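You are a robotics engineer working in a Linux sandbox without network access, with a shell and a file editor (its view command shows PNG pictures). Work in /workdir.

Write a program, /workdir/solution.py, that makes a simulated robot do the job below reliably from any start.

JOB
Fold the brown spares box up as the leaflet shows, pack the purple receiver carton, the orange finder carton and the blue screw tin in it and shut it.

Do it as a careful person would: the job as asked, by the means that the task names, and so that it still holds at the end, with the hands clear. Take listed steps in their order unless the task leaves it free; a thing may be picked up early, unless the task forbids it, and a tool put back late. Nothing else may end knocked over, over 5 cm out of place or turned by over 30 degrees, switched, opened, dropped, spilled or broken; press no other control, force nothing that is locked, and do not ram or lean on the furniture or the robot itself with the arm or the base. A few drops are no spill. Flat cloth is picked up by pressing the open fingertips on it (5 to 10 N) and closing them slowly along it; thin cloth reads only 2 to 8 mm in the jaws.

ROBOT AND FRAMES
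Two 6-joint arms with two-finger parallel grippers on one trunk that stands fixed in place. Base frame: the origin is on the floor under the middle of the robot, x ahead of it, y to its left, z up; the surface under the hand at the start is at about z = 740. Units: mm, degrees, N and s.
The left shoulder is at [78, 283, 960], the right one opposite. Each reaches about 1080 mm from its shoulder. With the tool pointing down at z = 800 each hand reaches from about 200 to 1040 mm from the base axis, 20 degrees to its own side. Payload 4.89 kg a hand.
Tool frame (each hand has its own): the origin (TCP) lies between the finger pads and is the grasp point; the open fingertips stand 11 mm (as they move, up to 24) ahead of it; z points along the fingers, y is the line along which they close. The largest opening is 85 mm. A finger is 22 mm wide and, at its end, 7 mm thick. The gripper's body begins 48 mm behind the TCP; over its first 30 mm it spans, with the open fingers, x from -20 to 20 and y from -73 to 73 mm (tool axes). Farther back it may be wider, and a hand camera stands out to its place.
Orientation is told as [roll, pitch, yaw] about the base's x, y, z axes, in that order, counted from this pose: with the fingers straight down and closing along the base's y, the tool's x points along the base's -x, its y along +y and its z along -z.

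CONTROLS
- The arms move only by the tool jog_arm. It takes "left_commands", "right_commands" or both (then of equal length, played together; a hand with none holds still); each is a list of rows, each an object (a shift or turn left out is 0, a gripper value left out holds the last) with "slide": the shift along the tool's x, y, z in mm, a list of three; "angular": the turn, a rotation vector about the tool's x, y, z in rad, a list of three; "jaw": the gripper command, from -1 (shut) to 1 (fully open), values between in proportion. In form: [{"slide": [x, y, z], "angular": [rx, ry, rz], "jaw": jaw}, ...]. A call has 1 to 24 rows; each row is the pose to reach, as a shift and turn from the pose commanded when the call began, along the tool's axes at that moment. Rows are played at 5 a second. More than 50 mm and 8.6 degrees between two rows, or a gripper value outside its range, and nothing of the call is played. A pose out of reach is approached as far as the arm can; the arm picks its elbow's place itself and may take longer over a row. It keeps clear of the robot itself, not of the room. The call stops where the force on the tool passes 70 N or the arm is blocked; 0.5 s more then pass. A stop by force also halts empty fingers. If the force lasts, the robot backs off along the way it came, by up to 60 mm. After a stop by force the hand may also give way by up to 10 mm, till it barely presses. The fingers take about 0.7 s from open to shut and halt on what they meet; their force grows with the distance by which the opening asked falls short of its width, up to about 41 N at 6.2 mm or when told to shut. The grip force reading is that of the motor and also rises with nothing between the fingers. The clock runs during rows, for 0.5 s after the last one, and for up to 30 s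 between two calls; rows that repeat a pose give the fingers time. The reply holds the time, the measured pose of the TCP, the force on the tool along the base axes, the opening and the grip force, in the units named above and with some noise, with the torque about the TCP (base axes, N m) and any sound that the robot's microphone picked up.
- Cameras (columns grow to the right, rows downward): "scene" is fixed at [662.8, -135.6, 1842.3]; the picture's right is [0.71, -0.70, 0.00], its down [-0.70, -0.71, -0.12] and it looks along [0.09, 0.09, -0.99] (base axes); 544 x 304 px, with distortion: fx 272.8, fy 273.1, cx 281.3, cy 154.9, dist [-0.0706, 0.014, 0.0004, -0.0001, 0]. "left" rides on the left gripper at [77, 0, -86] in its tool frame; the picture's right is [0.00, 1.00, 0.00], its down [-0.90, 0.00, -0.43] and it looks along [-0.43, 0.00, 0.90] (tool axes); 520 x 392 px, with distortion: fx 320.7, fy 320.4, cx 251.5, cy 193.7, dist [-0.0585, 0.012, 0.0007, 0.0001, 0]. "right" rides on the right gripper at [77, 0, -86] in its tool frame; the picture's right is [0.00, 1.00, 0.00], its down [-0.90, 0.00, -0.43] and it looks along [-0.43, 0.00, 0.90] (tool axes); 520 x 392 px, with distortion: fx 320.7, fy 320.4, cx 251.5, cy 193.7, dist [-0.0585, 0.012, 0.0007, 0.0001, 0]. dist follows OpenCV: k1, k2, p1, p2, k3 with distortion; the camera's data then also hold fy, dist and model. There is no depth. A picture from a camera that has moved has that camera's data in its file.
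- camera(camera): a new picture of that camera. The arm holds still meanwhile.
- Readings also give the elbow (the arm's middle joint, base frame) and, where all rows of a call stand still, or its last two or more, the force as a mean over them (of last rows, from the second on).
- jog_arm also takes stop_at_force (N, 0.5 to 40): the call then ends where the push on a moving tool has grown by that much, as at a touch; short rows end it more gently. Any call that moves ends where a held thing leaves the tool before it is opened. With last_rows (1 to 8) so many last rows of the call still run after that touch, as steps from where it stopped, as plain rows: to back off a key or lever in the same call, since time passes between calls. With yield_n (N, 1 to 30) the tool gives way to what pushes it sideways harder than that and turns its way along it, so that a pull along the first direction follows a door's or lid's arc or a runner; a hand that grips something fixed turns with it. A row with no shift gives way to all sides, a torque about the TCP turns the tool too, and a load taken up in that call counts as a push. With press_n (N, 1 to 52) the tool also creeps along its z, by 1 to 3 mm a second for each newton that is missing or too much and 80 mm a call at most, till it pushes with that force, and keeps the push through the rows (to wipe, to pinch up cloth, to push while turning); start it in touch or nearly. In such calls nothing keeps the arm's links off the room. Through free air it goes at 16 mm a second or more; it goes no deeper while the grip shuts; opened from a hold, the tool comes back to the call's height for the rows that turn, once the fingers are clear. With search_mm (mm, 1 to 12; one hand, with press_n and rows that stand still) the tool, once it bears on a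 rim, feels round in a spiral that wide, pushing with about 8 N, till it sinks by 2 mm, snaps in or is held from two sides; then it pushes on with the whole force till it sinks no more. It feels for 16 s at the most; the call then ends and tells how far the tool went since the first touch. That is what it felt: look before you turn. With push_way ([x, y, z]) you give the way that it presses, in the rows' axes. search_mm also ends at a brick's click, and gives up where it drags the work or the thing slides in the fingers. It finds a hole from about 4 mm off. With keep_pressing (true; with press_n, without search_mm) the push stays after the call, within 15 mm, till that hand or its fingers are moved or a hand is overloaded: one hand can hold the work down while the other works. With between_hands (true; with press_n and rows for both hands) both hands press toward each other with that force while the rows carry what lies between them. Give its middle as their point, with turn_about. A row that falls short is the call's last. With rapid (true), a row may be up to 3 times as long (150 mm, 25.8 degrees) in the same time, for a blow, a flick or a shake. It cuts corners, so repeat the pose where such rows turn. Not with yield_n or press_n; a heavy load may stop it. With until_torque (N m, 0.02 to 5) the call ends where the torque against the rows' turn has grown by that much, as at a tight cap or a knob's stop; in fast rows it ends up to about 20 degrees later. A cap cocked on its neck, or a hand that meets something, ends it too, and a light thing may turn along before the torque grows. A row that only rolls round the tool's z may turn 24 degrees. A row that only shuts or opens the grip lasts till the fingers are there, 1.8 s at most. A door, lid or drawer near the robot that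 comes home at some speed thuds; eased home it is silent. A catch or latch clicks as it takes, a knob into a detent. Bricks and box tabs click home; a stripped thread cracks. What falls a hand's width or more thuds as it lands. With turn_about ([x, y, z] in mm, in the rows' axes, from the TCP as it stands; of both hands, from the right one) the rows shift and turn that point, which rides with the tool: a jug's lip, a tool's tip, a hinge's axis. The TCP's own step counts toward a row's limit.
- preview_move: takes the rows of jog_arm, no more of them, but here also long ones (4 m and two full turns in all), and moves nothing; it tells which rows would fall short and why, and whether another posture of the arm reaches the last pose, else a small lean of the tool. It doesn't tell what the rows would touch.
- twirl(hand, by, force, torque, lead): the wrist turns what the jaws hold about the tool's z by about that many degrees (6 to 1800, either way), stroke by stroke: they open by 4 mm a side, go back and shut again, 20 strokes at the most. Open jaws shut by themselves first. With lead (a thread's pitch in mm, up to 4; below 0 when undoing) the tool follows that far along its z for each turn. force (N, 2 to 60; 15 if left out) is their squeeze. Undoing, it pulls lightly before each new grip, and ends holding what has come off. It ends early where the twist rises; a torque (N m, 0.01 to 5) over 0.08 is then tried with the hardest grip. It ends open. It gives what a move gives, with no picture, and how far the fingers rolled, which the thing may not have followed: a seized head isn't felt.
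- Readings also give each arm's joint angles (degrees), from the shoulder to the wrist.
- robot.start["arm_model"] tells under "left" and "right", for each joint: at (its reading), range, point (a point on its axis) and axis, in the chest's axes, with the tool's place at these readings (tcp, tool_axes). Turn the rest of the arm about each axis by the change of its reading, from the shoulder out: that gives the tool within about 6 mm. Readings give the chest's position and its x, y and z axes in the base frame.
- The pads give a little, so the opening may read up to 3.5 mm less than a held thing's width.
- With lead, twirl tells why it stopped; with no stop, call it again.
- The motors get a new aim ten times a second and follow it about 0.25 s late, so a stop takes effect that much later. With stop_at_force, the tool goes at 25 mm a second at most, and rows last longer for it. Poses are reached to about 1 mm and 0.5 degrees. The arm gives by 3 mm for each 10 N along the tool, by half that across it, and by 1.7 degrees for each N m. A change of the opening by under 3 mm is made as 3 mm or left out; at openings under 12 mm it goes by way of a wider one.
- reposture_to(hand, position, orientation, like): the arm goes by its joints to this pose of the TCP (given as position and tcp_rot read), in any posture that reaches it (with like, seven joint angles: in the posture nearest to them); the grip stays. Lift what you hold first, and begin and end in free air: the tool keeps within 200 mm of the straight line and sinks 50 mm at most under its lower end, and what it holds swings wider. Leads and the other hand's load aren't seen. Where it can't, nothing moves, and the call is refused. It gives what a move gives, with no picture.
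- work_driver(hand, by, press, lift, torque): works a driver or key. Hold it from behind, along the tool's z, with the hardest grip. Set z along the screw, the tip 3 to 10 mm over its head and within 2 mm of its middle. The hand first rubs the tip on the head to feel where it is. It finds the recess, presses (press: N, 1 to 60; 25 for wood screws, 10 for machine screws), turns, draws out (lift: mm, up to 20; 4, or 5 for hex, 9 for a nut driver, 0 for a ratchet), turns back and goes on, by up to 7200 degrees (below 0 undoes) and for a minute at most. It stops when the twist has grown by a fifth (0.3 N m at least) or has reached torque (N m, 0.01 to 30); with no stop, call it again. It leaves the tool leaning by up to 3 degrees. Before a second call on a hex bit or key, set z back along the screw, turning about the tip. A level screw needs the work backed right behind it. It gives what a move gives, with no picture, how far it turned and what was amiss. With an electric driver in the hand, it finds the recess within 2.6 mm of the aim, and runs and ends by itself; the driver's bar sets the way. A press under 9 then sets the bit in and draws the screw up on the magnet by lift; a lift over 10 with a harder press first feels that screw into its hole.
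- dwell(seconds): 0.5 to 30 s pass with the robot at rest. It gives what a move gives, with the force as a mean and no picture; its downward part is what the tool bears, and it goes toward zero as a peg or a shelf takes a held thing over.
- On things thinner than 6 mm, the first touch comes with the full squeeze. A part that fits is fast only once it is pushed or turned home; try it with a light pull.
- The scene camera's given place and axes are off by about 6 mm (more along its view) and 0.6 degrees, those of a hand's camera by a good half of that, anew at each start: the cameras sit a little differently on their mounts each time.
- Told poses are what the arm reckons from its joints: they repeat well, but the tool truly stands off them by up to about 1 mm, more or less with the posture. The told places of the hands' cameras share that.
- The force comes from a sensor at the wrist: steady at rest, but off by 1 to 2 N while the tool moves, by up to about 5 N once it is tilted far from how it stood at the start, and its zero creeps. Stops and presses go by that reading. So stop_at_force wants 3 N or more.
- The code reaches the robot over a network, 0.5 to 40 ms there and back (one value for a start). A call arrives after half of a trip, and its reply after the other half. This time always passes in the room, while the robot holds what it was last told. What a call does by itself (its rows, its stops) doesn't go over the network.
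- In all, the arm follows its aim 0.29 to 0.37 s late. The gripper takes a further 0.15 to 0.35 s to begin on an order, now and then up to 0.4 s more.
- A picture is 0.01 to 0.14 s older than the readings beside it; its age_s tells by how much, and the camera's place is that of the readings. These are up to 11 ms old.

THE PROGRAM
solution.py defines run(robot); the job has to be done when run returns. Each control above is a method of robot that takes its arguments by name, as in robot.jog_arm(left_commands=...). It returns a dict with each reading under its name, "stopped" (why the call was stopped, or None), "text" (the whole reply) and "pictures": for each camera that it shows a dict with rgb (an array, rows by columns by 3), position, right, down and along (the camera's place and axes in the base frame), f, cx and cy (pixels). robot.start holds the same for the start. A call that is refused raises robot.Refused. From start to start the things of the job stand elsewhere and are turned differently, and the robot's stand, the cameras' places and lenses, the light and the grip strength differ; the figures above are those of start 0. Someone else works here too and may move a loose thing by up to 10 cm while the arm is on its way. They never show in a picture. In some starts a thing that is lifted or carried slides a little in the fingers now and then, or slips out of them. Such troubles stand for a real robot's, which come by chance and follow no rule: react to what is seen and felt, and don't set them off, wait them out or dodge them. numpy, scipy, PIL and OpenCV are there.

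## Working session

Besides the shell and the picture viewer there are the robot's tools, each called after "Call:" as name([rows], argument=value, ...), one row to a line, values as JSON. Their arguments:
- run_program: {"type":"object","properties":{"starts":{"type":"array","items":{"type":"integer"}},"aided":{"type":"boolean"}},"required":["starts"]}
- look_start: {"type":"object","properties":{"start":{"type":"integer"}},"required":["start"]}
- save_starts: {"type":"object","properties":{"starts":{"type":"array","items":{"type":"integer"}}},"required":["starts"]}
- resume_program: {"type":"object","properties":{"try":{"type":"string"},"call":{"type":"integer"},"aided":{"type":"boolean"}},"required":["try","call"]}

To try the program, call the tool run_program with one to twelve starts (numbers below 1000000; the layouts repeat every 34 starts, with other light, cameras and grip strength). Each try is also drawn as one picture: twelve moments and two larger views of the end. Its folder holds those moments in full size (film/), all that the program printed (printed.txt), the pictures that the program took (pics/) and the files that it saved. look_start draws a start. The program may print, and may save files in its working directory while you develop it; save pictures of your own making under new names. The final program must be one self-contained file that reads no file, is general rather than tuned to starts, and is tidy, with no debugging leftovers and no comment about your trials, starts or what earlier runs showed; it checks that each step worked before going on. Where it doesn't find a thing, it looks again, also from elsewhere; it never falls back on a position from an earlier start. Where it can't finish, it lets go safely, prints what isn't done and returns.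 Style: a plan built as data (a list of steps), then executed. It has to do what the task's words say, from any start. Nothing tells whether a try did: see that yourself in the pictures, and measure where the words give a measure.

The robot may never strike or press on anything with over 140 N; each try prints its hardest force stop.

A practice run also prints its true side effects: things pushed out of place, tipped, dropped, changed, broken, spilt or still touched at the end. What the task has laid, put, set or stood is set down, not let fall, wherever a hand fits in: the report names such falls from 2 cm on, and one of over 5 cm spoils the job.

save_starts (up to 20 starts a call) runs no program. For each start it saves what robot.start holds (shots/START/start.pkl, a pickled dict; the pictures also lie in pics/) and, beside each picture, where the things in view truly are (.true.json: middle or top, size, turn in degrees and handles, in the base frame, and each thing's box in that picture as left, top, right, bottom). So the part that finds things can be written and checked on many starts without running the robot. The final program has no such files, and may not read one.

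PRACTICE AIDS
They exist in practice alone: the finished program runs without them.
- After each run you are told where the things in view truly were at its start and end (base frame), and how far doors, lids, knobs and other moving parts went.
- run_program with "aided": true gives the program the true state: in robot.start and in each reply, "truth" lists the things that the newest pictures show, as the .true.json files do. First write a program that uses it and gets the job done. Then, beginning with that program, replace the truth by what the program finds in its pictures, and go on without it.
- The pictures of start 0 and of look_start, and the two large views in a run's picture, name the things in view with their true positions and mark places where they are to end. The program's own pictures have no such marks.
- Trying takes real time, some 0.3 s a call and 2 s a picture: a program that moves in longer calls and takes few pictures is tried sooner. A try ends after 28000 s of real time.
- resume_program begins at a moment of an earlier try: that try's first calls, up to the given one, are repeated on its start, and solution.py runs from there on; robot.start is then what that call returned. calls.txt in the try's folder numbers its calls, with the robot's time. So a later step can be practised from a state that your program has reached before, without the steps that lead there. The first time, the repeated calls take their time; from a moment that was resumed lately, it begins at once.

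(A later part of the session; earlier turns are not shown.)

```bash
cd /workdir && cat src/60_steps.py
```

```text
# ---------------------------------------------------------------- the steps

WING_HOLDS = (205, 170, 235)
RIM_HOLD = (0, -72.5, 51), 45, 270, 1


def corner(point, out, lean=0.0, facing=1):
    """A shut fingertip with its corner at the point, standing on the side 'out' of it and leaning that way."""
    return Pose(point + FINGER_HALF_WIDTH * (out * cosd(lean) - UP * sind(lean)), leaning(facing * out, out, lean))


def front_pad(facing, y, z, lean, opening):
    """Open fingers that close along the box's y and lean to its front, with the front pad's tip at (y, z)."""
    across = vec(0, cosd(lean), sind(lean))
    return Pose(vec(0, y, z) + across * opening / 2, leaning(facing * EX, -EY, lean), opening)


class Step:
    """One step on the box. A variant is a tuple that begins with what speaks against it."""

    label = ''
    outcome = {}
    mishaps = []
    scans = {}
    target = eye = rests_on = None

    def demand(self, bench, state):
        raise NotImplementedError

    def perform(self, bench, eyes, hand, variant):
        raise NotImplementedError

    def worked(self, state):
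        raise NotImplementedError

    def check(self, bench, eyes, hand):
        bench.state.update(self.outcome)
        eyes.look(hand, self.target, self.eye, self.scans, [self.outcome] + self.mishaps)
        return self.worked(bench.state)

    @staticmethod
    def approach(bench, hand, way):
        way = [pose.placed(bench.box) for pose in thinned(way)]
        bench.travel(hand, way[0], way[1:])

    @staticmethod
    def follow(bench, hand, poses, step=ROW_MM):
        bench.arms.glide(hand, *(pose.placed(bench.box) for pose in poses), step=step)


class Lift(Step):
    """A shut fingertip prises a flat panel up by its cut edge, then gets behind it and pushes it over."""

    crease = out = reach = dwell = None
    radius = prise_to = bite = None

    def at(self, facing, across, z, lean=0.0):
        return corner(self.crease + self.out * across + UP * z, self.out, lean, facing)

    def lies_low(self, state):
        raise NotImplementedError

    def way(self, state, variant):
        raise NotImplementedError

    def retreat(self, way):
        raise NotImplementedError

    def bear_on_edge(self, bench, hand, facing):
        """Feels for the card's top and then its edge, and bears on that. Returns how far they are off the plan."""
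        arms, out = bench.arms, bench.box.axes @ self.out
        over, start = (self.at(facing, self.reach + by, 0).placed(bench.box) for by in (-6, 7))
        arms.glide(hand, over.shifted(UP * 12))
        if not arms.touch(hand, over.shifted(-UP), 3):
            raise Trouble('the fingertip does not meet the card')
        top = arms.measured(hand).tip[2]
        rise = np.clip(top - TABLE - CARD, -1.5, 1) - 1.5
        arms.glide(hand, over.at_height(top + 3), start.at_height(top + 3), *[start.shifted(UP * rise)] * 2)
        arms.glide(hand, *[start.shifted(UP * rise - out * 8)] * 2, step=4)
        for _ in range(7):
            short = self.bite - arms.force(hand) @ out
            if short < 2:
                break
            arms.play(hand, [arms.aim[hand].shifted(-out * min(3, short / STIFFNESS))] * 2)
        return self.out * np.clip((arms.measured(hand).tip - start.tip) @ out + 7, -5, 5) + UP * (rise + 1)

    def prise(self, bench, hand, facing):
        """Bends the edge up by friction, far enough for it to stay off the table. Returns its offset from the plan."""
        arms, arc = bench.arms, []
        for a in range(5, self.prise_to + 1, 5):
            r = self.radius - self.bite / STIFFNESS - 0.1 * a
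            arc.append((self.reach - self.radius + r * cosd(a), 0.5 + (r + 2) * sind(a)))
        for _ in range(3):
            offset = self.bear_on_edge(bench, hand, facing)
            self.follow(bench, hand, [self.at(facing, *point).shifted(offset) for point in arc + arc[-1:]])
            held = norm(arms.force(hand)) > 2.5
            self.follow(bench, hand, [self.at(facing, self.reach + 10, arc[-1][1]).shifted(offset)], step=10)
            if held:
                break
        return offset

    def perform(self, bench, eyes, hand, variant):
        way = self.way(bench.state, variant)
        self.approach(bench, hand, way)
        if self.lies_low(bench.state):
            offset = self.prise(bench, hand, variant[1])
            way = [pose.shifted(offset) for pose in way]
        self.follow(bench, hand, way[1:2] * 2 + way[2:3] * 2 + way[2:])
        if norm(bench.arms.force(hand)) > 2.5:
            bench.arms.wait(self.dwell)
        self.follow(bench, hand, self.retreat(way), step=20)


class Crease(Lift):
    """Bends a single panel so far over that it springs back to where it should stand."""

    prise_to, bite = 40, 19.0

    def __init__(self, name, crease, out, reach, spots, over, dwell, least, rest):
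        self.label, self.name = f'fold the {name} up', name
        self.crease, self.out, self.spots = vec(*crease, 0), out, spots
        self.reach = self.radius = reach
        self.over, self.dwell, self.least = over, dwell, least
        self.outcome, self.scans, self.mishaps = {name: rest}, {name: (0, 120)}, [{name: 0}]
        self.target = self.crease - out * (45 if rest > 80 else 0)
        self.eye = self.target + UP * 290

    def lies_low(self, state):
        return state[self.name] < 40

    def way(self, state, variant):
        final_lean, facing = variant
        r = self.reach * sind(50)
        if self.lies_low(state):
            points = [(self.reach + 7, 1.5)]
            for a in range(5, 51, 5):
                rho = self.reach - 4 - 0.08 * a
                points.append((rho * cosd(a) + 1.5 * sind(a), rho * sind(a) - 1.5 * cosd(a) + 0.08 * a))
        else:
            points = [(self.reach, r - 10), (self.reach * cosd(50), r - 4)]
        points += [(self.reach * cosd(a) - 2, r) for a in (65, 78)]
        points += [(r * cosd(a) + 1.5 * sind(a), 1.5 + r * sind(a) - 1.5 * cosd(a), min(5 * k, final_lean))
                   for k, a in enumerate(np.linspace(95, self.over, 7))]
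        return [self.at(facing, *point) for point in [(points[0][0], HOVER)] + points]

    def retreat(self, way):
        clear = way[-7].shifted(self.out * 40 + UP * 5)
        return way[-2:-8:-1] + [clear, clear.at_height(HOVER)]

    def demand(self, bench, state):
        states = [{**state, 'tilted': True, self.name: angle} for angle in (90, (90 + self.over) / 2, self.over)]
        return Demand(for_both({variant: self.way(state, variant) for variant in itertools.product((0, 10), SIGNS)}),
                      holds_on(self.spots, *states))

    def worked(self, state):
        short = self.least - state[self.name]
        if 0 < short < 30:
            self.over, self.dwell = min(172, self.over + (short + 3) / 0.6), min(30, self.dwell + 8)
        return short <= 0


def floor_spots(s):
    return [(-s * x, y, CARD) for x in (35, 55) for y in (0, -40, 40)]


def side_wall(s):
    side = NAMED_SIDE[s]
    step = Crease(side + ' side', (s * SIDE_X, 0), s * EX, SIDE_H, floor_spots(s),
                  over=162, dwell=20, least=80, rest=92)
    for ear in (side + ' front ear', side + ' back ear'):
        step.outcome[ear], step.scans[ear], step.mishaps[0][ear] = -38, (-60, 30), 0
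    return step


def lid_wing(s):
    spots = [(-s * x, y, CARD) for x in (25, 50) for y in WING_HOLDS]
    return Crease(NAMED_SIDE[s] + ' wing', (s * WING_X, 205), s * EX, WING_END - WING_X, spots,
                  over=166, dwell=7, least=82, rest=94)


def lid_flap():
    """The flap is only half creased: its spring against the front wall is what keeps the lid shut."""
    spots = [(x, y, CARD) for x in (0, -30, 30) for y in (150, 180)]
    return Crease('flap', (0, FLAP_Y), EY, FLAP_END - FLAP_Y, spots, over=112, dwell=0.5, least=42, rest=54)


class Ear(Step):
    """A shut fingertip sweeps round an ear's crease and takes the ear along."""

    def __init__(self, s, end):
        self.s, self.end, self.side = s, end, NAMED_SIDE[s] + ' side'
        self.name = NAMED_SIDE[s] + (' front ear' if end < 0 else ' back ear')
        self.label = f'turn the {self.name} in'
        self.outcome, self.scans = {self.name: 82}, {self.name: (-50, 120), self.side: (60, 110)}
        self.target = vec(s * 45, end * 30, 0)
        self.eye = self.target + UP * 290

    def way(self, state, variant, start=-56):
        s, end, axes = self.s, self.end, leaning(level(variant[1]))
        crease = vec(s * (SIDE_X + 20 / math.tan(math.radians(state[self.side]))), end * EAR_Y, 14)
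        poses = []
        for a in np.linspace(start, 160, 14):
            along, behind = vec(-s * sind(a), end * cosd(a), 0), vec(s * cosd(a), end * sind(a), 0)
            stand_off = 1.5 + FINGER_HALF_WIDTH * abs(behind @ axes[:, 0]) + SHUT_HALF_THICK * abs(behind @ axes[:, 1])
            poses.append(Pose(crease + 37 * along + stand_off * behind, axes))
        return [poses[0].at_height(HOVER)] + poses

    def demand(self, bench, state):
        ways = {variant: self.way(state, variant) for variant in ((0, 0), (0, 180), (5, 90), (5, 270))}
        return Demand(for_both(ways), holds_on(floor_spots(self.s), *({**state, self.name: a} for a in (90, 160))))

    def perform(self, bench, eyes, hand, variant):
        way = self.way(bench.state, variant)
        self.approach(bench, hand, way)
        self.follow(bench, hand, way[1:])
        back = self.way(bench.state, variant, start=34)
        self.follow(bench, hand, back[-2:2:-2] + [back[3].at_height(HOVER)])

    def worked(self, state):
        return state[self.name] > 66


FRONT_SPOTS = [(0, 50, CARD), (0, 35, CARD)]
FRONT_SCANS = {'front': (0, 96), 'top': (0, 100), 'inner': (0, 110)}


class FrontWall(Lift):
    """Stands the front wall up against the ears, bends its top over them and presses that crease flat."""

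    label = 'stand the front wall up'
    crease, out, reach, dwell = vec(0, -WALL_Y, 0), -EY, -INNER_END - WALL_Y, 10
    radius, prise_to, bite = 49.0, 50, 14.0
    outcome, scans = {'front': 52, 'top': 50, 'inner': 15}, FRONT_SCANS
    mishaps = [{'front': 0, 'top': 0, 'inner': 0}]
    target, eye = vec(0, -50, 0), vec(0, -50, 320)

    def lies_low(self, state):
        return state['front'] < 22

    def way(self, state, variant):
        if self.lies_low(state):
            points = [(108, 2, 0), (102, 7, 15), (93, 7, 15), (86, 14, 22), (78, 22, 29), (69, 30, 35), (59, 37, 35),
                      (48, 43, 35), (37, 49, 29), (26, 54, 22), (15, 58, 15), (5, 60, 8), (-4, 62, 0)]
        else:
            points = [(110, 13, 0)] + [(38 * cosd(a) + 1.5, 38 * sind(a), 0) for a in range(20, 91, 10)] + [(1, 62, 0)]
        points += [(-21 * sind(a), 49.5 + 21 * cosd(a), 0) for a in range(30, 91, 15)] + [(-22, z, 0) for z in (44, 39)]
        return [self.at(variant[1], *point) for point in [(110, HOVER, 0)] + points]

    def retreat(self, way):
        return [way[-1].shifted(vec(0, y, z)) for y, z in ((0, 16), (-5, 30), (-35, 60), (-60, 80))]

    def demand(self, bench, state):
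        return Demand(for_both({(0, facing): self.way(state, (0, facing)) for facing in SIGNS}),
                      holds_on(FRONT_SPOTS, state, {**state, 'front': 90, 'top': 70, 'inner': 20}))

    def worked(self, state):
        return state['front'] > 35 and state['front'] + state['top'] + state['inner'] > 75


class InnerWall(Step):
    """One pad backs the front wall while the other rolls the inner wall down over the ears, into its slots."""

    label = 'roll the inner wall in'
    outcome, scans = {'front': 90, 'top': 80, 'inner': 100}, {'front': (30, 96)}
    target, eye = vec(0, -30, 0), vec(0, -30, 300)

    @staticmethod
    def way(state, variant):
        outer_pad, most = functools.partial(front_pad, variant[1]), variant[2]

        def on_wall(angle, off):
            return -WALL_Y - 40 * cosd(angle) - off * sind(angle), 1.5 + 40 * sind(angle) - off * cosd(angle)

        wall = min(state['front'], 60)
        first = outer_pad(*on_wall(wall, 11), 45, 80)
        poses = [first.shifted(-first.axes[:, 2] * 60), first]
        poses += [outer_pad(*on_wall(a, 1.5), lean, w) for a, lean, w in np.linspace((wall, 48, 80), (88, most, 74), 6)]
        # Rows of height, lean and opening. The rear fingertip first has to pass over the inner wall's edge.
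        # The front wall then stays just short of upright: past that it swings the ears into the inner wall's way.
        over = [(45, most, 60), (45, most, 45)]
        roll = [(44, 32, 45), (43, 16, 43), (40, 2, 40), (32, 0, 36), (24, 0, 32)]
        close = [(6, 0, 31), (7, 0, 26), (9, 0, 21), (11, 0, 16), (13, 0, 12), (15, 0, 8), (3, 0, 8)]
        return poses + [outer_pad(-WALL_Y - off, *row)
                        for off, rows in ((2, over), (3.5, roll), (2, close)) for row in rows]

    def demand(self, bench, state):
        variants = [(cost, facing, lean) for cost, lean in ((0, 54), (20, 48)) for facing in SIGNS]
        return Demand(for_both({variant: self.way(state, variant) for variant in variants}),
                      holds_on(FRONT_SPOTS, state, {**state, 'front': 90, 'top': 90, 'inner': 0}))

    def perform(self, bench, eyes, hand, variant):
        way = self.way(bench.state, variant)
        self.approach(bench, hand, way)
        self.follow(bench, hand, way[1:8])
        for pose in way[8:]:
            self.follow(bench, hand, [pose] * 3, step=7)
            if bench.arms.measured(hand).opening > pose.opening + 8:
                self.follow(bench, hand, [pose.opened(70)] * 4)
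                raise Trouble('the inner wall jams between the fingers')
        pinch = way[-1].shifted(EY)
        self.follow(bench, hand, [pinch.opened(0)] * 4)
        loose = pinch.opened(30).shifted(UP * 3)
        self.follow(bench, hand, [loose] * 4 + [loose.at_height(HOVER)])

    def worked(self, state):
        if state['front'] < 80:
            state.update(top=50, inner=55)
        return state['front'] >= 80


class Tabs(Step):
    """A shut fingertip presses the top of the front wall down until both tabs are home."""

    label = 'press the tabs home'
    outcome, scans = {'front': 90, 'top': 92, 'inner': 87}, {'front': (30, 96)}
    target, eye = vec(0, -10, 0), vec(0, -10, 320)

    def __init__(self, rests_on):
        self.rests_on, self.height = rests_on, math.inf

    @staticmethod
    def way(variant):
        return [Pose(vec(0, -72, z), leaning(variant[1] * EY)) for z in (HOVER, 60, 45)]

    def demand(self, bench, state):
        return Demand(for_both({(0, facing): self.way((0, facing)) for facing in SIGNS}))

    def perform(self, bench, eyes, hand, variant):
        arms, way = bench.arms, self.way(variant)
        self.approach(bench, hand, way)
        self.follow(bench, hand, way[1:2])
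        if not arms.touch(hand, way[2].placed(bench.box)):
            raise Trouble('the fingertip misses the top of the front wall')
        arms.press(hand, 15)
< truncated lines 337-350 >
..., [{'back': 0}]
    target, eye = vec(0, 60, 0), vec(0, 20, 400)

    @staticmethod
    def at(facing, angle, off=0.0):
        return corner(fold('back', -angle)(vec(0, -WALL_Y - off, 22)), -EY, 0, facing)

    def way(self, state, variant):
        start = state['back'] if state['tilted'] else 0
        first = self.at(variant[1], start, 14)
        return [first.shifted(UP * 65), first] + [self.at(variant[1], a) for a in np.linspace(start, 90, 23)]

    def demand(self, bench, state):
        spots = [(x, y, CARD) for x in (-25, 25) for y in WING_HOLDS]
        return Demand(for_both({(0, facing): self.way(state, (0, facing)) for facing in SIGNS}),
                      holds_on(spots, *({**state, 'tilted': True, 'back': a} for a in (0, 45, 90))))

    def perform(self, bench, eyes, hand, variant):
        way = self.way(bench.state, variant)
        self.approach(bench, hand, way)
        self.follow(bench, hand, way[1:2] * 2 + way[2:3] * 3 + way[3:])
        bench.arms.wait(20)
        back = [self.at(variant[1], a, max(0, 54 - a)) for a in range(86, 40, -4)]
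        self.follow(bench, hand, back + [back[-1].shifted(vec(0, -15, 40))])

    def worked(self, state):
        return state['back'] > 25


def wall_grip(state, s, facing, lean=0.0):
    """Shut fingers astride a side wall."""
    return Pose(panel_frames(state)['floor'](vec(s * SIDE_X, 0, 22)), leaning(facing * EY, EY, lean))


class SetLevel(Step):
    """Takes the tilted box by a side wall and lowers it onto its floor, which raises the lid."""

    label = 'set the box on its floor'
    outcome, scans = {'tilted': False}, {'back': (0, 80)}
    target, eye = vec(0, 30, 0), vec(0, -10, 360)

    @staticmethod
    def way(state, variant):
        _, lean, s, facing = variant
        grip = wall_grip(state, s, facing, lean)
        arc = [grip.placed(fold('back', a)) for a in np.linspace(0, state['back'], 10)]
        first, last = grip.opened(36), arc[-1].opened(30)
        return [first.shifted(-first.axes[:, 2] * 65), first, *arc, last, last.shifted(-last.axes[:, 2] * 65)]

    def demand(self, bench, state):
        variants = [(cost, lean, s, facing) for cost, lean in ((0, 18), (4, 0), (4, 35))
                    for s in SIGNS for facing in SIGNS]
        return Demand(for_both({variant: self.way(state, variant) for variant in variants}))

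    def perform(self, bench, eyes, hand, variant):
        if not bench.state['tilted']:
            return
        way = self.way(bench.state, variant)
        self.approach(bench, hand, way)
        if bench.arms.touch(hand, way[1].placed(bench.box), 6):
            raise Trouble('the fingers come down on the wall')
        self.follow(bench, hand, way[2:3] * 4)
        self.follow(bench, hand, way[3:-2] + way[-3:-2] * 2)
        self.follow(bench, hand, way[-2:-1] * 4)
        self.follow(bench, hand, way[-1:], step=20)

    def worked(self, state):
        return not state['tilted']


def behind_lid(state):
    """A shut fingertip's way from behind the raised lid up to where the back wall stands upright."""
    reach = FLAP_Y + CARD / 2 - WALL_Y
    _, back, top = box_points(state).max(0) + 12
    arc = [vec(0, WALL_Y + reach * cosd(a) + 1.5, reach * sind(a) - 30) for a in np.linspace(14, 90, 12)]
    arc = [point for point in arc if point[1] < back]
    start = vec(0, back, max(12, arc[0][2] - 15))
    return [corner(point, EY) for point in [vec(0, back, top + 5), start] + arc]


def on_lid(along, lid):
    return panel_frames({'back': 90, 'lid': lid})['lid'](vec(0, LID_Y + along, 0))


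def on_flap(along, lid, flap):
    return panel_frames({'back': 90, 'lid': lid, 'flap': flap})['flap'](vec(0, FLAP_Y + along, 0))


class Shut(Step):
    """One hand pushes the lid over and then backs the box. The other tucks the flap in with its front fingertip
    and pushes the lid down with the rear one."""

    label = 'shut the lid'
    outcome = {'back': 88, 'lid': 91, 'flap': 86, 'left wing': 90, 'right wing': 90}
    mishaps = [{'back': back, 'lid': lid, 'flap': 56} for back, lid in ((45, 10), (50, 40))]
    scans = {'lid': (0, 100), 'back': (20, 94)}
    target = vec(0, 0, 30)
    over = [corner(on_lid(121 - max(0, a - 20) * 0.16, a), EY, max(0, a - 20) * 0.44) for a in range(5, 71, 5)]
    backstop = corner(vec(0, WALL_Y + 1.5, 38), EY, 20)
    off_rim, aside = holding_pose(*RIM_HOLD).shifted(vec(0, -62, 17)), vec(0, -40, 25)

    @staticmethod
    def ajar(state):
        """Whether the flap already rests on the front wall."""
        return state['back'] + state['lid'] > 155

    def tuck(self, state, facing):
        stroke = [(71, min(state['flap'], 65), 0, 38, 34), (70, 70, 1, 38, 34), (70, 85, 2, 40, 38),
                  (70, 100, 3, 40, 42), (72, 104, 4, 40, 42), (75, 104, 4, 38, 42), (77.5, 102, 4, 36, 42)]
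        if self.ajar(state):
            stroke = [(73, 88, -3, 40, 42), (73, 106, 4, 40, 42), (75, 106, 4, 38, 42), (77.5, 104, 4, 36, 42)]
        return [front_pad(facing, *(on_flap(22, lid, flap) + EY * push)[1:], lean, opening)
                for lid, flap, push, lean, opening in stroke]

    def demand(self, bench, state):
        duets = {}
        for facing in SIGNS:
            tuck = self.tuck(state, facing)
            home = front_pad(facing, -75, 57, -8, 54)
            duets[0, facing] = [(self.backstop, pose) for pose in (tuck[0], tuck[-1], home)]
        if self.ajar(state):
            return Demand(for_both(dict.fromkeys(duets, [self.backstop.shifted(UP * 50), self.backstop])), duets=duets)
        for facing in SIGNS:
            first = self.tuck(state, facing)[0]
            duets[0, facing] += [(self.over[-1], pose) for pose in (self.off_rim, first.shifted(self.aside), first)]
        return Demand(for_both(dict.fromkeys(duets, behind_lid(state) + self.over[:10])),
                      {RIM_HOLD: holding_pose(*RIM_HOLD)}, 20, duets)

    def push_over(self, bench, hand, first):
        """Brings the lid down to where the other hand, which lets go of the rim meanwhile, takes the flap."""
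        arms, helper = bench.arms, OTHER[hand]
        way = behind_lid(bench.state) + self.over[:10]
        self.approach(bench, hand, way)
        self.follow(bench, hand, way[1:])
        bench.holder = bench.hold_key = None
        arms.lift_off(helper, 16)
        self.follow(bench, helper, [self.off_rim], step=25)
        self.follow(bench, hand, self.over[10:])
        arms.glide(helper, *arms.swing(helper, arms.aim[helper], first.shifted(self.aside).placed(bench.box)))
        self.follow(bench, helper, [first], step=15)
        self.follow(bench, hand, [self.over[-1].shifted(vec(0, 8, 20)), self.backstop.shifted(vec(0, 14, 50))])

    def perform(self, bench, eyes, hand, variant):
        arms, helper, facing = bench.arms, OTHER[hand], variant[1]
        tuck = self.tuck(bench.state, facing)
        if self.ajar(bench.state):
            self.approach(bench, helper, [tuck[0].shifted(self.aside), tuck[0]])
            self.follow(bench, helper, tuck[:1], step=15)
            bench.travel(hand, self.backstop.shifted(vec(0, 14, 50)).placed(bench.box), park=False)
        else:
            self.push_over(bench, hand, tuck[0])
        self.follow(bench, hand, [self.backstop.shifted(vec(0, 14, 0))])
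        self.follow(bench, hand, [self.backstop], step=5)
        for pose in tuck[1:]:
            self.follow(bench, helper, [pose] * 2, step=5)
        y, z = on_flap(22, 77.5, 102)[1:] + (4, 0)
        if not arms.touch(helper, front_pad(facing, y, z, 12, 42).placed(bench.box), 9, 2):
            self.follow(bench, helper, [front_pad(facing, y - 12, z - 2, 12, 54)] * 3)
            arms.touch(helper, front_pad(facing, -75, 57.5, -8, 54).placed(bench.box), 12, 2)
            arms.wait(12)
        up = arms.aim[helper].opened(54).shifted(bench.box.axes @ vec(0, -4, 50))
        arms.glide(helper, up, step=15)
        self.follow(bench, hand, [self.backstop.shifted(vec(0, 20, 0)), self.backstop.shifted(vec(0, 20, 70))], step=15)
        arms.wait(5)

    def check(self, bench, eyes, hand):
        near = np.sign(bench.box.local(bench.arms.shoulder[hand])[0])
        self.eye = vec(near * 170, -30, 330)
        return super().check(bench, eyes, hand)

    def worked(self, state):
        return state['back'] > 80 and state['back'] + state['lid'] > 174


class Pack(Step):
    """Takes a thing across its width and sets it down on the floor of the box."""

    def __init__(self, item, x, y, yaw):
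        self.item, self.label = item, f'pack the {item.name}'
        self.seat = Frame(turn(UP, yaw), (x, y, CARD))

    def grip(self, variant, spare=22):
        lean, towards, facing = variant[0] * 2, variant[1], variant[2]
        return Pose(UP * (3 + FINGER_HALF_WIDTH * sind(lean)), leaning(facing * EX, towards * EX, lean),
                    self.item.size[1] + spare)

    def picks(self, bench, hand, variant):
        """The poses in which this hand can take the item in this variant, best first, each with the arm's posture."""
        things, state = bench.things(but=self.item), bench.items[self.item]
        in_box = (abs(bench.box.local(place_of(state).origin)[:2]) < (SIDE_X, WALL_Y)).all()
        grip = self.grip(variant, 12).shifted(UP * CARD) if in_box else self.grip(variant)
        seat = bench.arms.posture(hand, grip.placed(bench.box.then(self.seat)))
        turns = [(a, 0) for a in range(0, 360, 30)] if self.item.round else itertools.product((0, 180), (0, -15, 15))
        choices = []
        for turned, skew in turns:
            pose = grip.placed(place_of({**state, 'yaw': state['yaw'] + turned + skew}))
            low, high = bench.room_for(hand, [pose, pose.shifted(UP * 100)], things, margin=-4) or (None, None)
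            if low and min(low.reserve, high.reserve) > 10:
                merit = min(low.reserve, high.reserve, 50) - abs(low.spin - seat.spin) / 10 - 4 * abs(skew)
                choices.append((merit, pose, low))
        return [choice[1:] for choice in sorted(choices, key=lambda choice: -choice[0])]

    @staticmethod
    def walls(bench, state):
        """Points, in the box frame, on what stands up from the box's floor."""
        points = np.vstack([box_points(state), *bench.contents])
        return cKDTree(points[points[:, 2] > 2 * CARD])

    @staticmethod
    def first_clear(picks, walls, box):
        return next((pose for pose, arm in picks if gap_between(box.local(arm.centres), arm.radii, walls) > 0), None)

    def pick(self, bench, hand, variant):
        return self.first_clear(self.picks(bench, hand, variant), self.walls(bench, bench.state), bench.box)

    def demand(self, bench, state):
        ways, card, walls = {}, cKDTree(box_points(state)), self.walls(bench, state)
        for variant in itertools.product((0, 12, 20), SIGNS, SIGNS):
            pose = self.grip(variant, 10).placed(self.seat)
            if hand_gap(pose, card) > -2 and hand_gap(pose.shifted(UP * 65), card) > CARD_GAP:
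                ways[variant] = [pose.shifted(UP * 65), pose]
        picks = {key: self.picks(bench, *key) for key in for_both(ways)}
        return Demand(for_both(ways), allows=lambda key, box: self.first_clear(picks[key], walls, box))

    def home_in(self, bench, eyes, hand, variant):
        """Hovers over the item until a picture shows it right under the hand."""
        item = self.item
        for _ in range(4):
            pick = self.pick(bench, hand, variant)
            if not pick:
                raise Trouble(f'the {item.name} is out of the {hand} hand\'s reach')
            bench.travel(hand, pick.shifted(UP * 100), [pick])
            picture, before = eyes.picture(hand), bench.items[item]
            place = eyes.find_item(item, picture, (before['x'], before['y']))
            if not place:
                raise Trouble(f'the {item.name} is not where it was')
            place['yaw'] = before['yaw'] + wrap(2 * (place['yaw'] - before['yaw'])) / 2
            fitted, match = item.body.fit([picture], place, reaches=(10, 5))
            bench.items[item] = fitted if match > 0.5 else place
            if norm((place_of(before).origin - place_of(place).origin)) < 20:
                return self.pick(bench, hand, variant) or pick
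        raise Trouble(f'the {item.name} does not stay put')

    def take(self, bench, hand, pick):
        arms, item = bench.arms, self.item
        del bench.items[item]
        bench.travel(hand, pick.shifted(UP * 28))
        if arms.touch(hand, pick, 6, 5):
            raise Trouble(f'the fingers come down on the {item.name}')
        arms.glide(hand, *[pick.opened(item.size[1] - 3)] * 5)
        if not arms.grips(hand):
            raise Trouble(f'the fingers do not find the {item.name}')
        arms.laden[hand] = True
        arms.glide(hand, arms.aim[hand].shifted(UP * 35), step=15)

    def set_down(self, bench, hand, pose):
        """Carries the item to the pose and lets go of it, unless something is in the way; tells whether it did."""
        arms, width = bench.arms, self.item.size[1]
        pose = pose.opened(width - 3)
        bench.travel(hand, pose.shifted(UP * 68), [pose])
        if not arms.grips(hand):
            raise Trouble(f'the {self.item.name} has slipped out')
        arms.touch(hand, pose.shifted(UP * -2.5), 4)
        if arms.aim[hand].tip[2] > pose.tip[2] + 14:
            arms.glide(hand, pose.shifted(UP * 68), step=15)
            return False
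        arms.laden[hand] = False
        loose = arms.aim[hand].opened(width + 9)
        arms.glide(hand, *[loose] * 4)
        arms.glide(hand, loose.shifted(UP * 75), step=20)
        return True

    def perform(self, bench, eyes, hand, variant):
        pick = self.home_in(bench, eyes, hand, variant)
        self.take(bench, hand, pick)
        if not self.set_down(bench, hand, self.grip(variant).placed(bench.box.then(self.seat))):
            self.set_down(bench, hand, pick)
            raise Trouble(f'something is in the way of the {self.item.name}')

    def check(self, bench, eyes, hand):
        """Looks into the box. The item has to lie clear of the lid's flaps, and at its seat if it can be moved."""
        item, middle = self.item, vec(0, -10, 0)
        for rise in (320, 380):
            picture = eyes.view_box(hand, middle, middle + UP * rise, ['floor'])
            eyes.measure(picture, {})
            place = eyes.find_item(item, picture, bench.box.origin, 110)
            if place:
                bench.items[item] = place
                break
        else:
            eyes.find_items([item])
        top = bench.box.local(place_of(bench.items[item])(item.points))
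        within = abs(top[:, 0]).max() < 76 and -60 < top[:, 1].min() and top[:, 1].max() < 72
        seated = norm((top.mean(0) - self.seat.origin)[:2]) < 10
        if not within or (not seated and bench.cast(self.demand(bench, bench.state))):
            return False
        del bench.items[item]
        bench.contents.append(top + UP * CARD)
        return True
```

```bash
cd /workdir && cat dev/tr.sh; dev/tr.sh 070_start137 157 217
```

```text
#!/bin/bash
# usage: dev/tr.sh RUN FROM TO  (trace without the resting hand)
R=$(ls -d /workdir/runs/$1* | tail -1); awk -v a=$2 -v b=$3 '$1>=a && $1<=b' $R/trace.txt | sed -E '/[LR][1-9]/s/[LR]0 tip\[[^]]*\] F\[[^]]*\] op[^ ]* //; s/ +/ /g; s/\[ /[/g' | cut -c1-150
158 398s L23 tip[76.3 -284.6 199.1] F[-0.2 -0.1 -0.3] op0.0/27 
159 400s R4 tip[25.7 1.6 13. ] F[-1. -2. 3.] op0.0/25 
160 400s R2 tip[26.1 1.2 89.6] F[-1.3 -2.3 2.6] op0.0/25 
161 404s R12 tip[-3.7 27.9 90.3] F[-0.5 -3.6 1.3] op0.0/25 
162 409s R22 tip[-4.1 28.4 10.3] F[-0.3 -2.9 2.5] op0.0/23 stop_=4.0 STOP 
163 411s R8 tip[-4.2 28.2 9.9] F[9.2 -5.5 37.5] op0.0/23 press=50.0 
164 412s R3 tip[-4.2 28.1 9.8] F[4.5 -3.5 49.4] op0.0/23 press=50.0 keep_=True 
165 416s L13 tip[30.9 -10.1 194.5] F[-0.5 -0. -0.9] op0.0/27 
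166 416s L1 tip[30.8 -10.5 194.4] F[-0.8 -0.6 -0.8] op0.0/27 
168 419s L6 tip[0.2 -197.5 80.3] F[-0.1 -0.1 -0.6] op0.0/27 
169 420s L2 tip[-0.9 -182. 12.4] F[-0.1 -0.5 -0.1] op0.0/27 
170 422s L4 tip[-0.6 -182.4 3.3] F[-0.4 -0.3 1.2] op0.0/23 stop_=3 STOP 
171 423s L4 tip[-0.3 -195.3 0.3] F[-0.2 -0.2 2.7] op0.0/27 
172 425s L3 tip[-0.2 -188.1 0.4] F[-0.8 -4.2 5.7] op0.0/26 
173 426s L2 tip[-0.3 -187.3 0.5] F[0.6 -12.1 7.5] op0.0/23 
174 428s L11 tip[-0.8 -167.3 36.6] F[1.8 -16.2 15.2] op0.0/23 inner=49 top=5
175 430s L4 tip[-0.1 -197.1 30.9] F[0.3 -0.6 -0.3] op0.0/27 inner=21 top=1
176 435s L24 tip[-0.6 -61.6 57.2] F[4. -0.4 36.5] op0.0/23 front=89 inner=74 lfe=90 rfe=90 top=18
177 446s L0 tip[-0.7 -62.6 53.3] F[3.5 -0.4 32.8] op0.0/22 R0 tip[-6.8 29.7 9.8] F[-0.6 0.8 47.5] op0.0/23 secon=10 front=83 inner=41 lfe=89 ls=86 rfe
178 448s L7 tip[-0.3 -124.9 118.6] F[-0.4 -0.3 -0.6] op0.0/26 front=48 inner=40 lfe=83 rfe=85 top=36
179 450s L8 tip[28.4 -11.6 195.6] F[-0.7 -0.5 -1.4] op0.0/27 
180 451s L1 tip[28.3 -11.8 195.5] F[-0.8 -0.6 -1.3] op0.0/27 
182 456s L13 tip[-0.2 -127. 92.7] F[1.6 1. -0.6] op80.0/0 
183 458s L8 tip[-0.6 -59. 72.1] F[2.1 -0.8 -1.3] op74.7/1 front=82 lfe=89 ls=85 rfe=89
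184 459s L3 tip[0.1 -61.7 69.3] F[2.6 -0.6 -2.9] op60.5/1 front=86
185 460s L4 tip[-0.5 -66.3 63.7] F[2.2 -0.2 -0.3] op45.3/0 
186 463s L5 tip[-0.1 -60.7 55.8] F[1.1 -1.2 -1.4] op45.6/1 front=85 inner=41
187 465s L5 tip[-0.5 -58.9 49.8] F[0.9 -1.3 0.4] op42.5/0 front=86 inner=49 top=45
188 466s L4 tip[-0.8 -60. 41.8] F[-1.1 -1. 1.8] op39.7/1 inner=60 top=54
189 468s L4 tip[-0.6 -61.5 33.7] F[-0.5 -0.2 2.5] op36.9/0 front=87 inner=67 lfe=90 ls=86 rfe=90 top=61
190 469s L4 tip[-0. -63.3 25.6] F[-0.6 0.6 3.3] op31.9/1 inner=75 lfe=89 ls=87 rfe=89 rs=87 top=67
191 471s L5 tip[-0.1 -62.5 6.4] F[0.3 1.6 1.4] op31.9/1 front=88 inner=79 ls=88 rs=88 top=72
192 472s L3 tip[-0.2 -65.5 5.3] F[0.8 -1.7 -0.6] op23.6/3 front=89 inner=93 lfe=90 rfe=90 top=69
193 473s L3 tip[0.1 -66.9 9. ] F[-0.2 -0.2 -3.6] op21.1/2 STOP inner=97 top=68
194 474s L1 tip[0.1 -67.1 8.8] F[0.6 2. -0.8] op20.8/1 
195 475s L3 tip[-0.5 -70.1 10.6] F[-0.4 2.4 -2.6] op14.3/1 inner=105
196 476s L3 tip[-0.2 -71.8 11.9] F[-0.4 2.9 -2.8] op11.5/2 front=90 inner=109
197 477s L3 tip[-0. -72.6 13.7] F[-1.5 6.1 -1.5] op9.3/4 inner=112
198 479s L4 tip[-0.7 -72.5 7.2] F[0.3 2.7 8.5] op9.3/5 inner=111 top=69
199 480s L4 tip[-0.8 -72.4 7.1] F[2.2 0.6 7.8] op9.3/32 
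200 482s L6 tip[-0.5 -73.3 79.6] F[0.3 0.1 -0.8] op30.1/0 front=51 inner=64 lfe=86 rfe=86 top=39
201 484s L3 tip[47.7 -36.3 174.7] F[-0.1 -0.4 -1.8] op0.0/27 
202 484s L1 tip[47.7 -36.4 174.9] F[-0.1 -0.3 -1.8] op0.0/26 
204 486s R4 tip[1. 50.3 14.2] F[-0.9 -3.1 1.7] op0.0/25 
205 487s R2 tip[0.9 50.9 90.3] F[-0.8 -2.8 1.6] op0.0/25 
206 491s R12 tip[435.9 217.6 200.1] F[0.1 -0.3 0.9] op0.0/25 
207 493s L5 tip[43.6 8.8 265. ] F[-0. -0.4 -1.9] op0.0/27 
208 494s L1 tip[43.7 8.7 265.1] F[-0.1 -0.5 -1.8] op0.0/26 
210 497s L9 tip[0.3 -71.9 79.6] F[0. 0. -0.4] op0.0/27 
211 498s L1 tip[-0.1 -71.8 60.2] F[0.2 -0.2 0.8] op0.0/23 front=48 inner=72 top=42
212 499s L4 tip[-0.6 -72.1 54.7] F[0.2 0.1 -0.1] op0.0/23 stop_=4.0 STOP front=47 inner=77 ls=89 rs=89 top=44
213 501s L8 tip[-0.7 -70.4 51.8] F[0.8 0. 13. ] op0.0/23 press=15 front=48 inner=79 lfe=89 ls=90 rfe=89 rs=90
214 503s L8 tip[-0.8 -69.7 51.2] F[3.7 -0.2 28. ] op0.0/23 press=30 front=49 inner=84 lfe=95 rfe=96 top=40
215 505s L5 tip[-0.2 -72.1 76.7] F[0. -0.1 -0.5] op0.0/26 front=48 inner=64 lfe=88 rfe=88 top=39
216 507s L9 tip[44.3 9.4 264.8] F[-0.6 -0.2 -1.4] op0.0/27 
217 508s L1 tip[44. 9.3 265. ] F[-0.3 -0.4 -1.4] op0.0/27 
```

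```bash
cd /workdir && dev/tr.sh 070_start141 232 345
```

```text
233 528s L11 tip[-83.7 -259.4 201. ] F[-0.4 0.8 0. ] op0.0/21 
234 530s R10 tip[15.8 229. 89.7] F[-0. -1.3 -0.2] op0.0/21 
235 536s R23 tip[16.1 229.3 6.3] F[0. -0.7 1.8] op0.0/17 stop_=4.0 STOP 
236 538s R8 tip[16.1 229.3 5.2] F[9.1 -8.8 36.2] op0.0/17 press=50.0 
237 539s R3 tip[16.1 229.3 5.2] F[5.6 -6.1 49.6] op0.0/17 press=50.0 keep_=True 
238 544s L18 tip[49.2 65.8 196.3] F[-0.2 0.2 -0.5] op0.0/22 
239 545s L1 tip[49.2 65.7 196.4] F[-0.1 0.4 -0.6] op0.0/21 
241 548s L11 tip[-0.6 -100.6 86.6] F[-0.7 0.9 0.6] op0.0/22 
242 554s L24 tip[0.1 42.6 155.4] F[1.2 -1.7 4.1] op0.0/18 front=90 inner=90 ls=89 rs=89 tilt=74 top=89
243 555s L4 tip[-0. 86.1 156.6] F[-1.4 -2.2 5.8] op0.0/17 front=89 tilt=90
244 576s L0 tip[0. 86.2 156.6] F[-1.5 -2.2 5.8] op0.0/17 R0 tip[15.7 229.4 5.2] F[4.7 -5.1 50. ] op0.0/17 secon=20 
245 579s L13 tip[-0. -58. 165.9] F[-0.2 -0.3 0.3] op0.0/21 back=43 rbe=86 tilt=42
246 581s L5 tip[-5.6 80. 279.8] F[0.4 -0.7 0.2] op0.0/22 lbe=86
247 582s L1 tip[-5.7 80.4 279.8] F[-0. -0.6 0.2] op0.0/22 
249 587s R4 tip[18. 227.2 7.7] F[0.1 -0.7 0.7] op0.0/21 
250 588s R2 tip[17.8 226.3 90.2] F[0.3 -0.8 -0.2] op0.0/21 
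251 591s R10 tip[392.2 104.4 201. ] F[0.8 -1. 0.3] op0.0/22 
252 593s L5 tip[86.1 35.6 133. ] F[-0.8 -0.6 -0.8] op36.5/0 
253 597s L17 tip[86.4 35.2 67.6] F[-0.4 -1.1 0.6] op36.5/0 stop_=6 
254 599s L4 tip[86.2 35.1 67.6] F[0.4 -0.2 1.1] op2.9/22 
255 600s L5 tip[86.8 -30.5 67.5] F[-1. 0.4 -0.3] op2.9/21 back=42
256 602s L3 tip[68. 11.3 67.3] F[0.3 -0.3 0. ] op2.9/22 
257 604s L4 tip[86.3 35. 68. ] F[0.3 -0.3 0. ] op30.0/0 
258 606s L7 tip[86.6 35. 137.7] F[0.3 -0.2 -0.2] op30.0/0 
259 609s L11 tip[-48.8 37.4 264.8] F[0.5 -0.4 -0.1] op0.0/19 
260 610s L1 tip[-48.8 37.2 264.5] F[0.6 -0.1 0.1] op0.0/20 
262 614s L11 tip[23. 153.1 90.2] F[-1.2 0.1 0.6] op0.0/20 
263 618s L22 tip[23. 154.1 20.9] F[-1.1 0.9 0.4] op0.0/19 stop_=4.0 STOP back=37 lbe=85 rs=90 tilt=26
264 620s L8 tip[22.3 158.3 17. ] F[-3.7 6.7 32.3] op0.0/19 press=50.0 back=30 lbe=84 rbe=85 rfe=91
265 622s L3 tip[22.1 158.4 17. ] F[-0.1 5.3 49.5] op0.0/20 press=50.0 keep_=True 
266 628s R24 tip[71.9 239.8 258.7] F[1.1 -1.4 0.5] op0.0/22 
267 629s R2 tip[37.9 236.7 265. ] F[0.9 -1.2 0.2] op0.0/22 
268 631s R1 tip[37.3 236.8 265.1] F[0.9 -1. 0.3] op0.0/21 
270 634s L4 tip[42.1 125.3 18. ] F[-0.8 4.5 5.2] op0.0/19 back=34 lid=-1 rbe=92 rfe=90 rs=91 tilt=25
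271 635s L2 tip[41.2 123.1 87.7] F[-1.1 0.2 0.1] op0.0/19 rbe=86 tilt=21
272 642s R24 tip[373.1 181.3 204.8] F[0.3 -0.6 0.6] op0.0/22 back=36 lbe=85 lid=0 rbe=87 tilt=0
273 643s R3 tip[398.9 179.8 199.8] F[-0.3 -0.6 0.9] op0.0/22 
274 644s L2 tip[22.8 152.7 88.6] F[-0.7 0.3 0. ] op0.0/20 
275 649s L22 tip[23.1 153. 10.4] F[-1.5 0.8 1.1] op0.0/17 stop_=4.0 STOP back=16 lbe=83 rbe=83 tilt=16
276 651s L8 tip[23.1 152.6 9.8] F[0.1 -8.7 36.5] op0.0/17 press=50.0 back=13 rbe=82 tilt=12
277 652s L3 tip[23.2 152.6 9.8] F[-0.5 -4.7 49.2] op0.0/17 press=50.0 keep_=True back=12 rbe=81
278 658s R24 tip[71.7 226. 258.5] F[0.2 -1.3 0.1] op0.0/22 
279 660s R2 tip[33.2 232.8 265.3] F[0.6 -1.2 0.6] op0.0/22 
280 661s R1 tip[33.3 232.9 265.3] F[0.7 -1.4 0.4] op0.0/22 
282 663s R6 tip[-0.1 325.5 80. ] F[0.8 -1.1 0.7] op0.0/22 
283 664s R2 tip[-0.1 312.2 12.2] F[0.4 -0.4 0.9] op0.0/22 
284 666s R4 tip[-0.7 312.9 3.4] F[0.1 -0.6 1.2] op0.0/17 stop_=3 STOP 
285 668s R4 tip[0.2 324.6 0.4] F[1.4 -2.7 4.2] op0.0/21 
286 669s R4 tip[-0.1 317.7 0.5] F[0.7 1.8 4.2] op0.0/22 
287 670s R2 tip[0.1 316.8 0.5] F[-1. 5.3 2.8] op0.0/17 
288 671s R2 tip[0.2 316.8 0.6] F[-1.1 11.9 2.4] op0.0/17 
289 672s R2 tip[0.1 316.7 0.7] F[-3.2 19. 1. ] op0.0/17 
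290 674s R9 tip[0.5 307.1 27.3] F[-0.2 18.5 11.6] op0.0/17 flap=42
291 676s R3 tip[0.2 325.4 19.4] F[0.4 -0.5 0.5] op0.0/22 flap=17
292 681s R23 tip[0.5 268.2 30.5] F[1.2 3.5 0.7] op0.0/17 flap=110
293 682s L0 tip[22.4 152.4 9.8] F[-0.6 -4.2 49.8] op0.0/17 R0 tip[0.5 268.1 30.4] F[1.2 3.3 0.5] op0.0/17 secon=0.5 
294 685s R12 tip[0.9 315.3 80. ] F[0.4 -0.1 -0.2] op0.0/22 flap=58
295 688s R7 tip[34.4 232.8 234.7] F[0.3 -1. -0.4] op0.0/22 
296 688s R1 tip[34.4 233. 235. ] F[0.2 -1. 0.1] op0.0/22 
298 692s L4 tip[21.7 149.8 12.8] F[-1.1 0.7 0.5] op0.0/20 tilt=10
299 694s L2 tip[23.3 150.5 90.7] F[-0.4 0.3 -0.3] op0.0/20 back=13 rs=90 tilt=0
300 700s R24 tip[379. 191.9 201.3] F[0.4 -0.5 0.6] op0.0/22 
301 701s R2 tip[398.3 188.7 199.7] F[0.1 -0.4 0.3] op0.0/22 
302 706s L22 tip[-41.1 175.6 91. ] F[-1.3 -0.6 0.8] op0.0/19 
303 711s L22 tip[-41.2 175.5 8.6] F[0.1 -1.1 1.4] op0.0/17 stop_=4.0 STOP tilt=13
304 714s L8 tip[-41.1 175.5 7.8] F[6.4 -11.4 36.9] op0.0/17 press=50.0 
305 715s L3 tip[-41.1 175.5 7.8] F[5.4 -5. 49.2] op0.0/17 press=50.0 keep_=True 
306 718s R10 tip[15.2 166.6 268.7] F[1. -0.7 1. ] op0.0/22 
307 719s R1 tip[14.6 168.1 268.5] F[0.7 -0.4 0.8] op0.0/21 
309 722s R6 tip[140.1 204.7 79.5] F[0.8 -0.4 0.9] op0.0/22 
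310 723s R2 tip[127.2 203.8 11.1] F[0.6 -0.8 0.5] op0.0/22 
311 725s R4 tip[126.4 204.5 3.5] F[1.1 -1. 1.6] op0.0/17 stop_=3 STOP 
312 726s R4 tip[139.9 204.6 0.6] F[-0.1 -2. 3.6] op0.0/22 
313 727s R3 tip[133.4 205.2 0.3] F[3.5 -0.6 5.2] op0.0/22 
314 728s R2 tip[132.7 205.1 0.5] F[10. -0.4 6.7] op0.0/17 
315 730s R2 tip[132.7 205.1 0.6] F[20.8 -2.3 10.1] op0.0/17 
316 732s R9 tip[123.9 205.9 22.9] F[28.1 0.8 12.5] op0.0/17 rw=34
317 733s R3 tip[143.3 204.5 19.7] F[0.3 -1.1 0.1] op0.0/22 rw=12
318 738s R23 tip[63. 204.4 12.4] F[0.8 -0.4 4.4] op0.0/17 rw=162
319 746s L0 tip[-43.4 176.5 7.9] F[0.8 -2.8 48.5] op0.0/17 R0 tip[63. 204.4 12.1] F[0.4 -0.2 4.2] op0.0/16 secon=7 
320 749s R12 tip[132.4 204.7 79.5] F[0.5 -0.5 0.2] op0.0/22 rw=96
321 751s R5 tip[14.9 168.8 240.6] F[0.3 -0.6 0.4] op0.0/22 
322 752s R1 tip[14.6 168.8 239.5] F[0.1 -0.4 0.6] op0.0/22 
324 758s L4 tip[-37.6 173.9 11.6] F[-0.9 -0.3 0.8] op0.0/19 tilt=11
325 759s L2 tip[-37.5 173.7 90. ] F[-0.3 0.3 1. ] op0.0/18 back=14 tilt=0
326 762s R10 tip[400.5 189.8 200. ] F[0.2 -0.6 0.5] op0.0/22 
327 768s L24 tip[43.1 77.9 114.9] F[-1.2 0.1 -0.5] op23.3/0 
328 772s L13 tip[86.8 26.2 128.9] F[-0. -0.6 0.1] op36.0/0 
329 776s L17 tip[86.8 26.8 63.9] F[-1. 0.4 0. ] op36.0/0 stop_=6 
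330 777s L4 tip[86.7 26.7 63.6] F[-0.2 0.5 0.7] op0.0/21 
331 778s L3 tip[107.3 5.1 63.3] F[-0.7 0.9 -0.1] op0.0/20 
332 780s L4 tip[86.3 26.5 63.9] F[-0.7 0.6 -0. ] op30.0/0 
333 782s L7 tip[86.3 26.1 133.5] F[0.3 -0. -0.3] op30.0/0 
334 786s L14 tip[-45.9 18.2 265.9] F[-0.7 -0.3 0.1] op0.0/22 
335 787s L1 tip[-45.8 18.1 265.9] F[-0.6 -0.2 -0.2] op0.0/21 
337 789s L1 tip[-45.9 18.2 265.9] F[-0.6 -0.2 -0.2] op0.0/22 
338 790s L1 tip[-45.9 18.2 265.9] F[-0.6 -0.2 -0.2] op0.0/22 
340 793s R7 tip[583.7 146.3 379. ] F[0.3 -0.9 0. ] op0.0/22 
341 797s L17 tip[15.4 -414.1 380.1] F[-0.7 0.4 -0.5] op0.0/22 
343 802s L17 tip[46.1 47. 264.3] F[0.1 -0.2 -0.2] op0.0/22 
344 803s L1 tip[45.9 46.8 265.2] F[0. -0.1 -0.7] op0.0/22 
```

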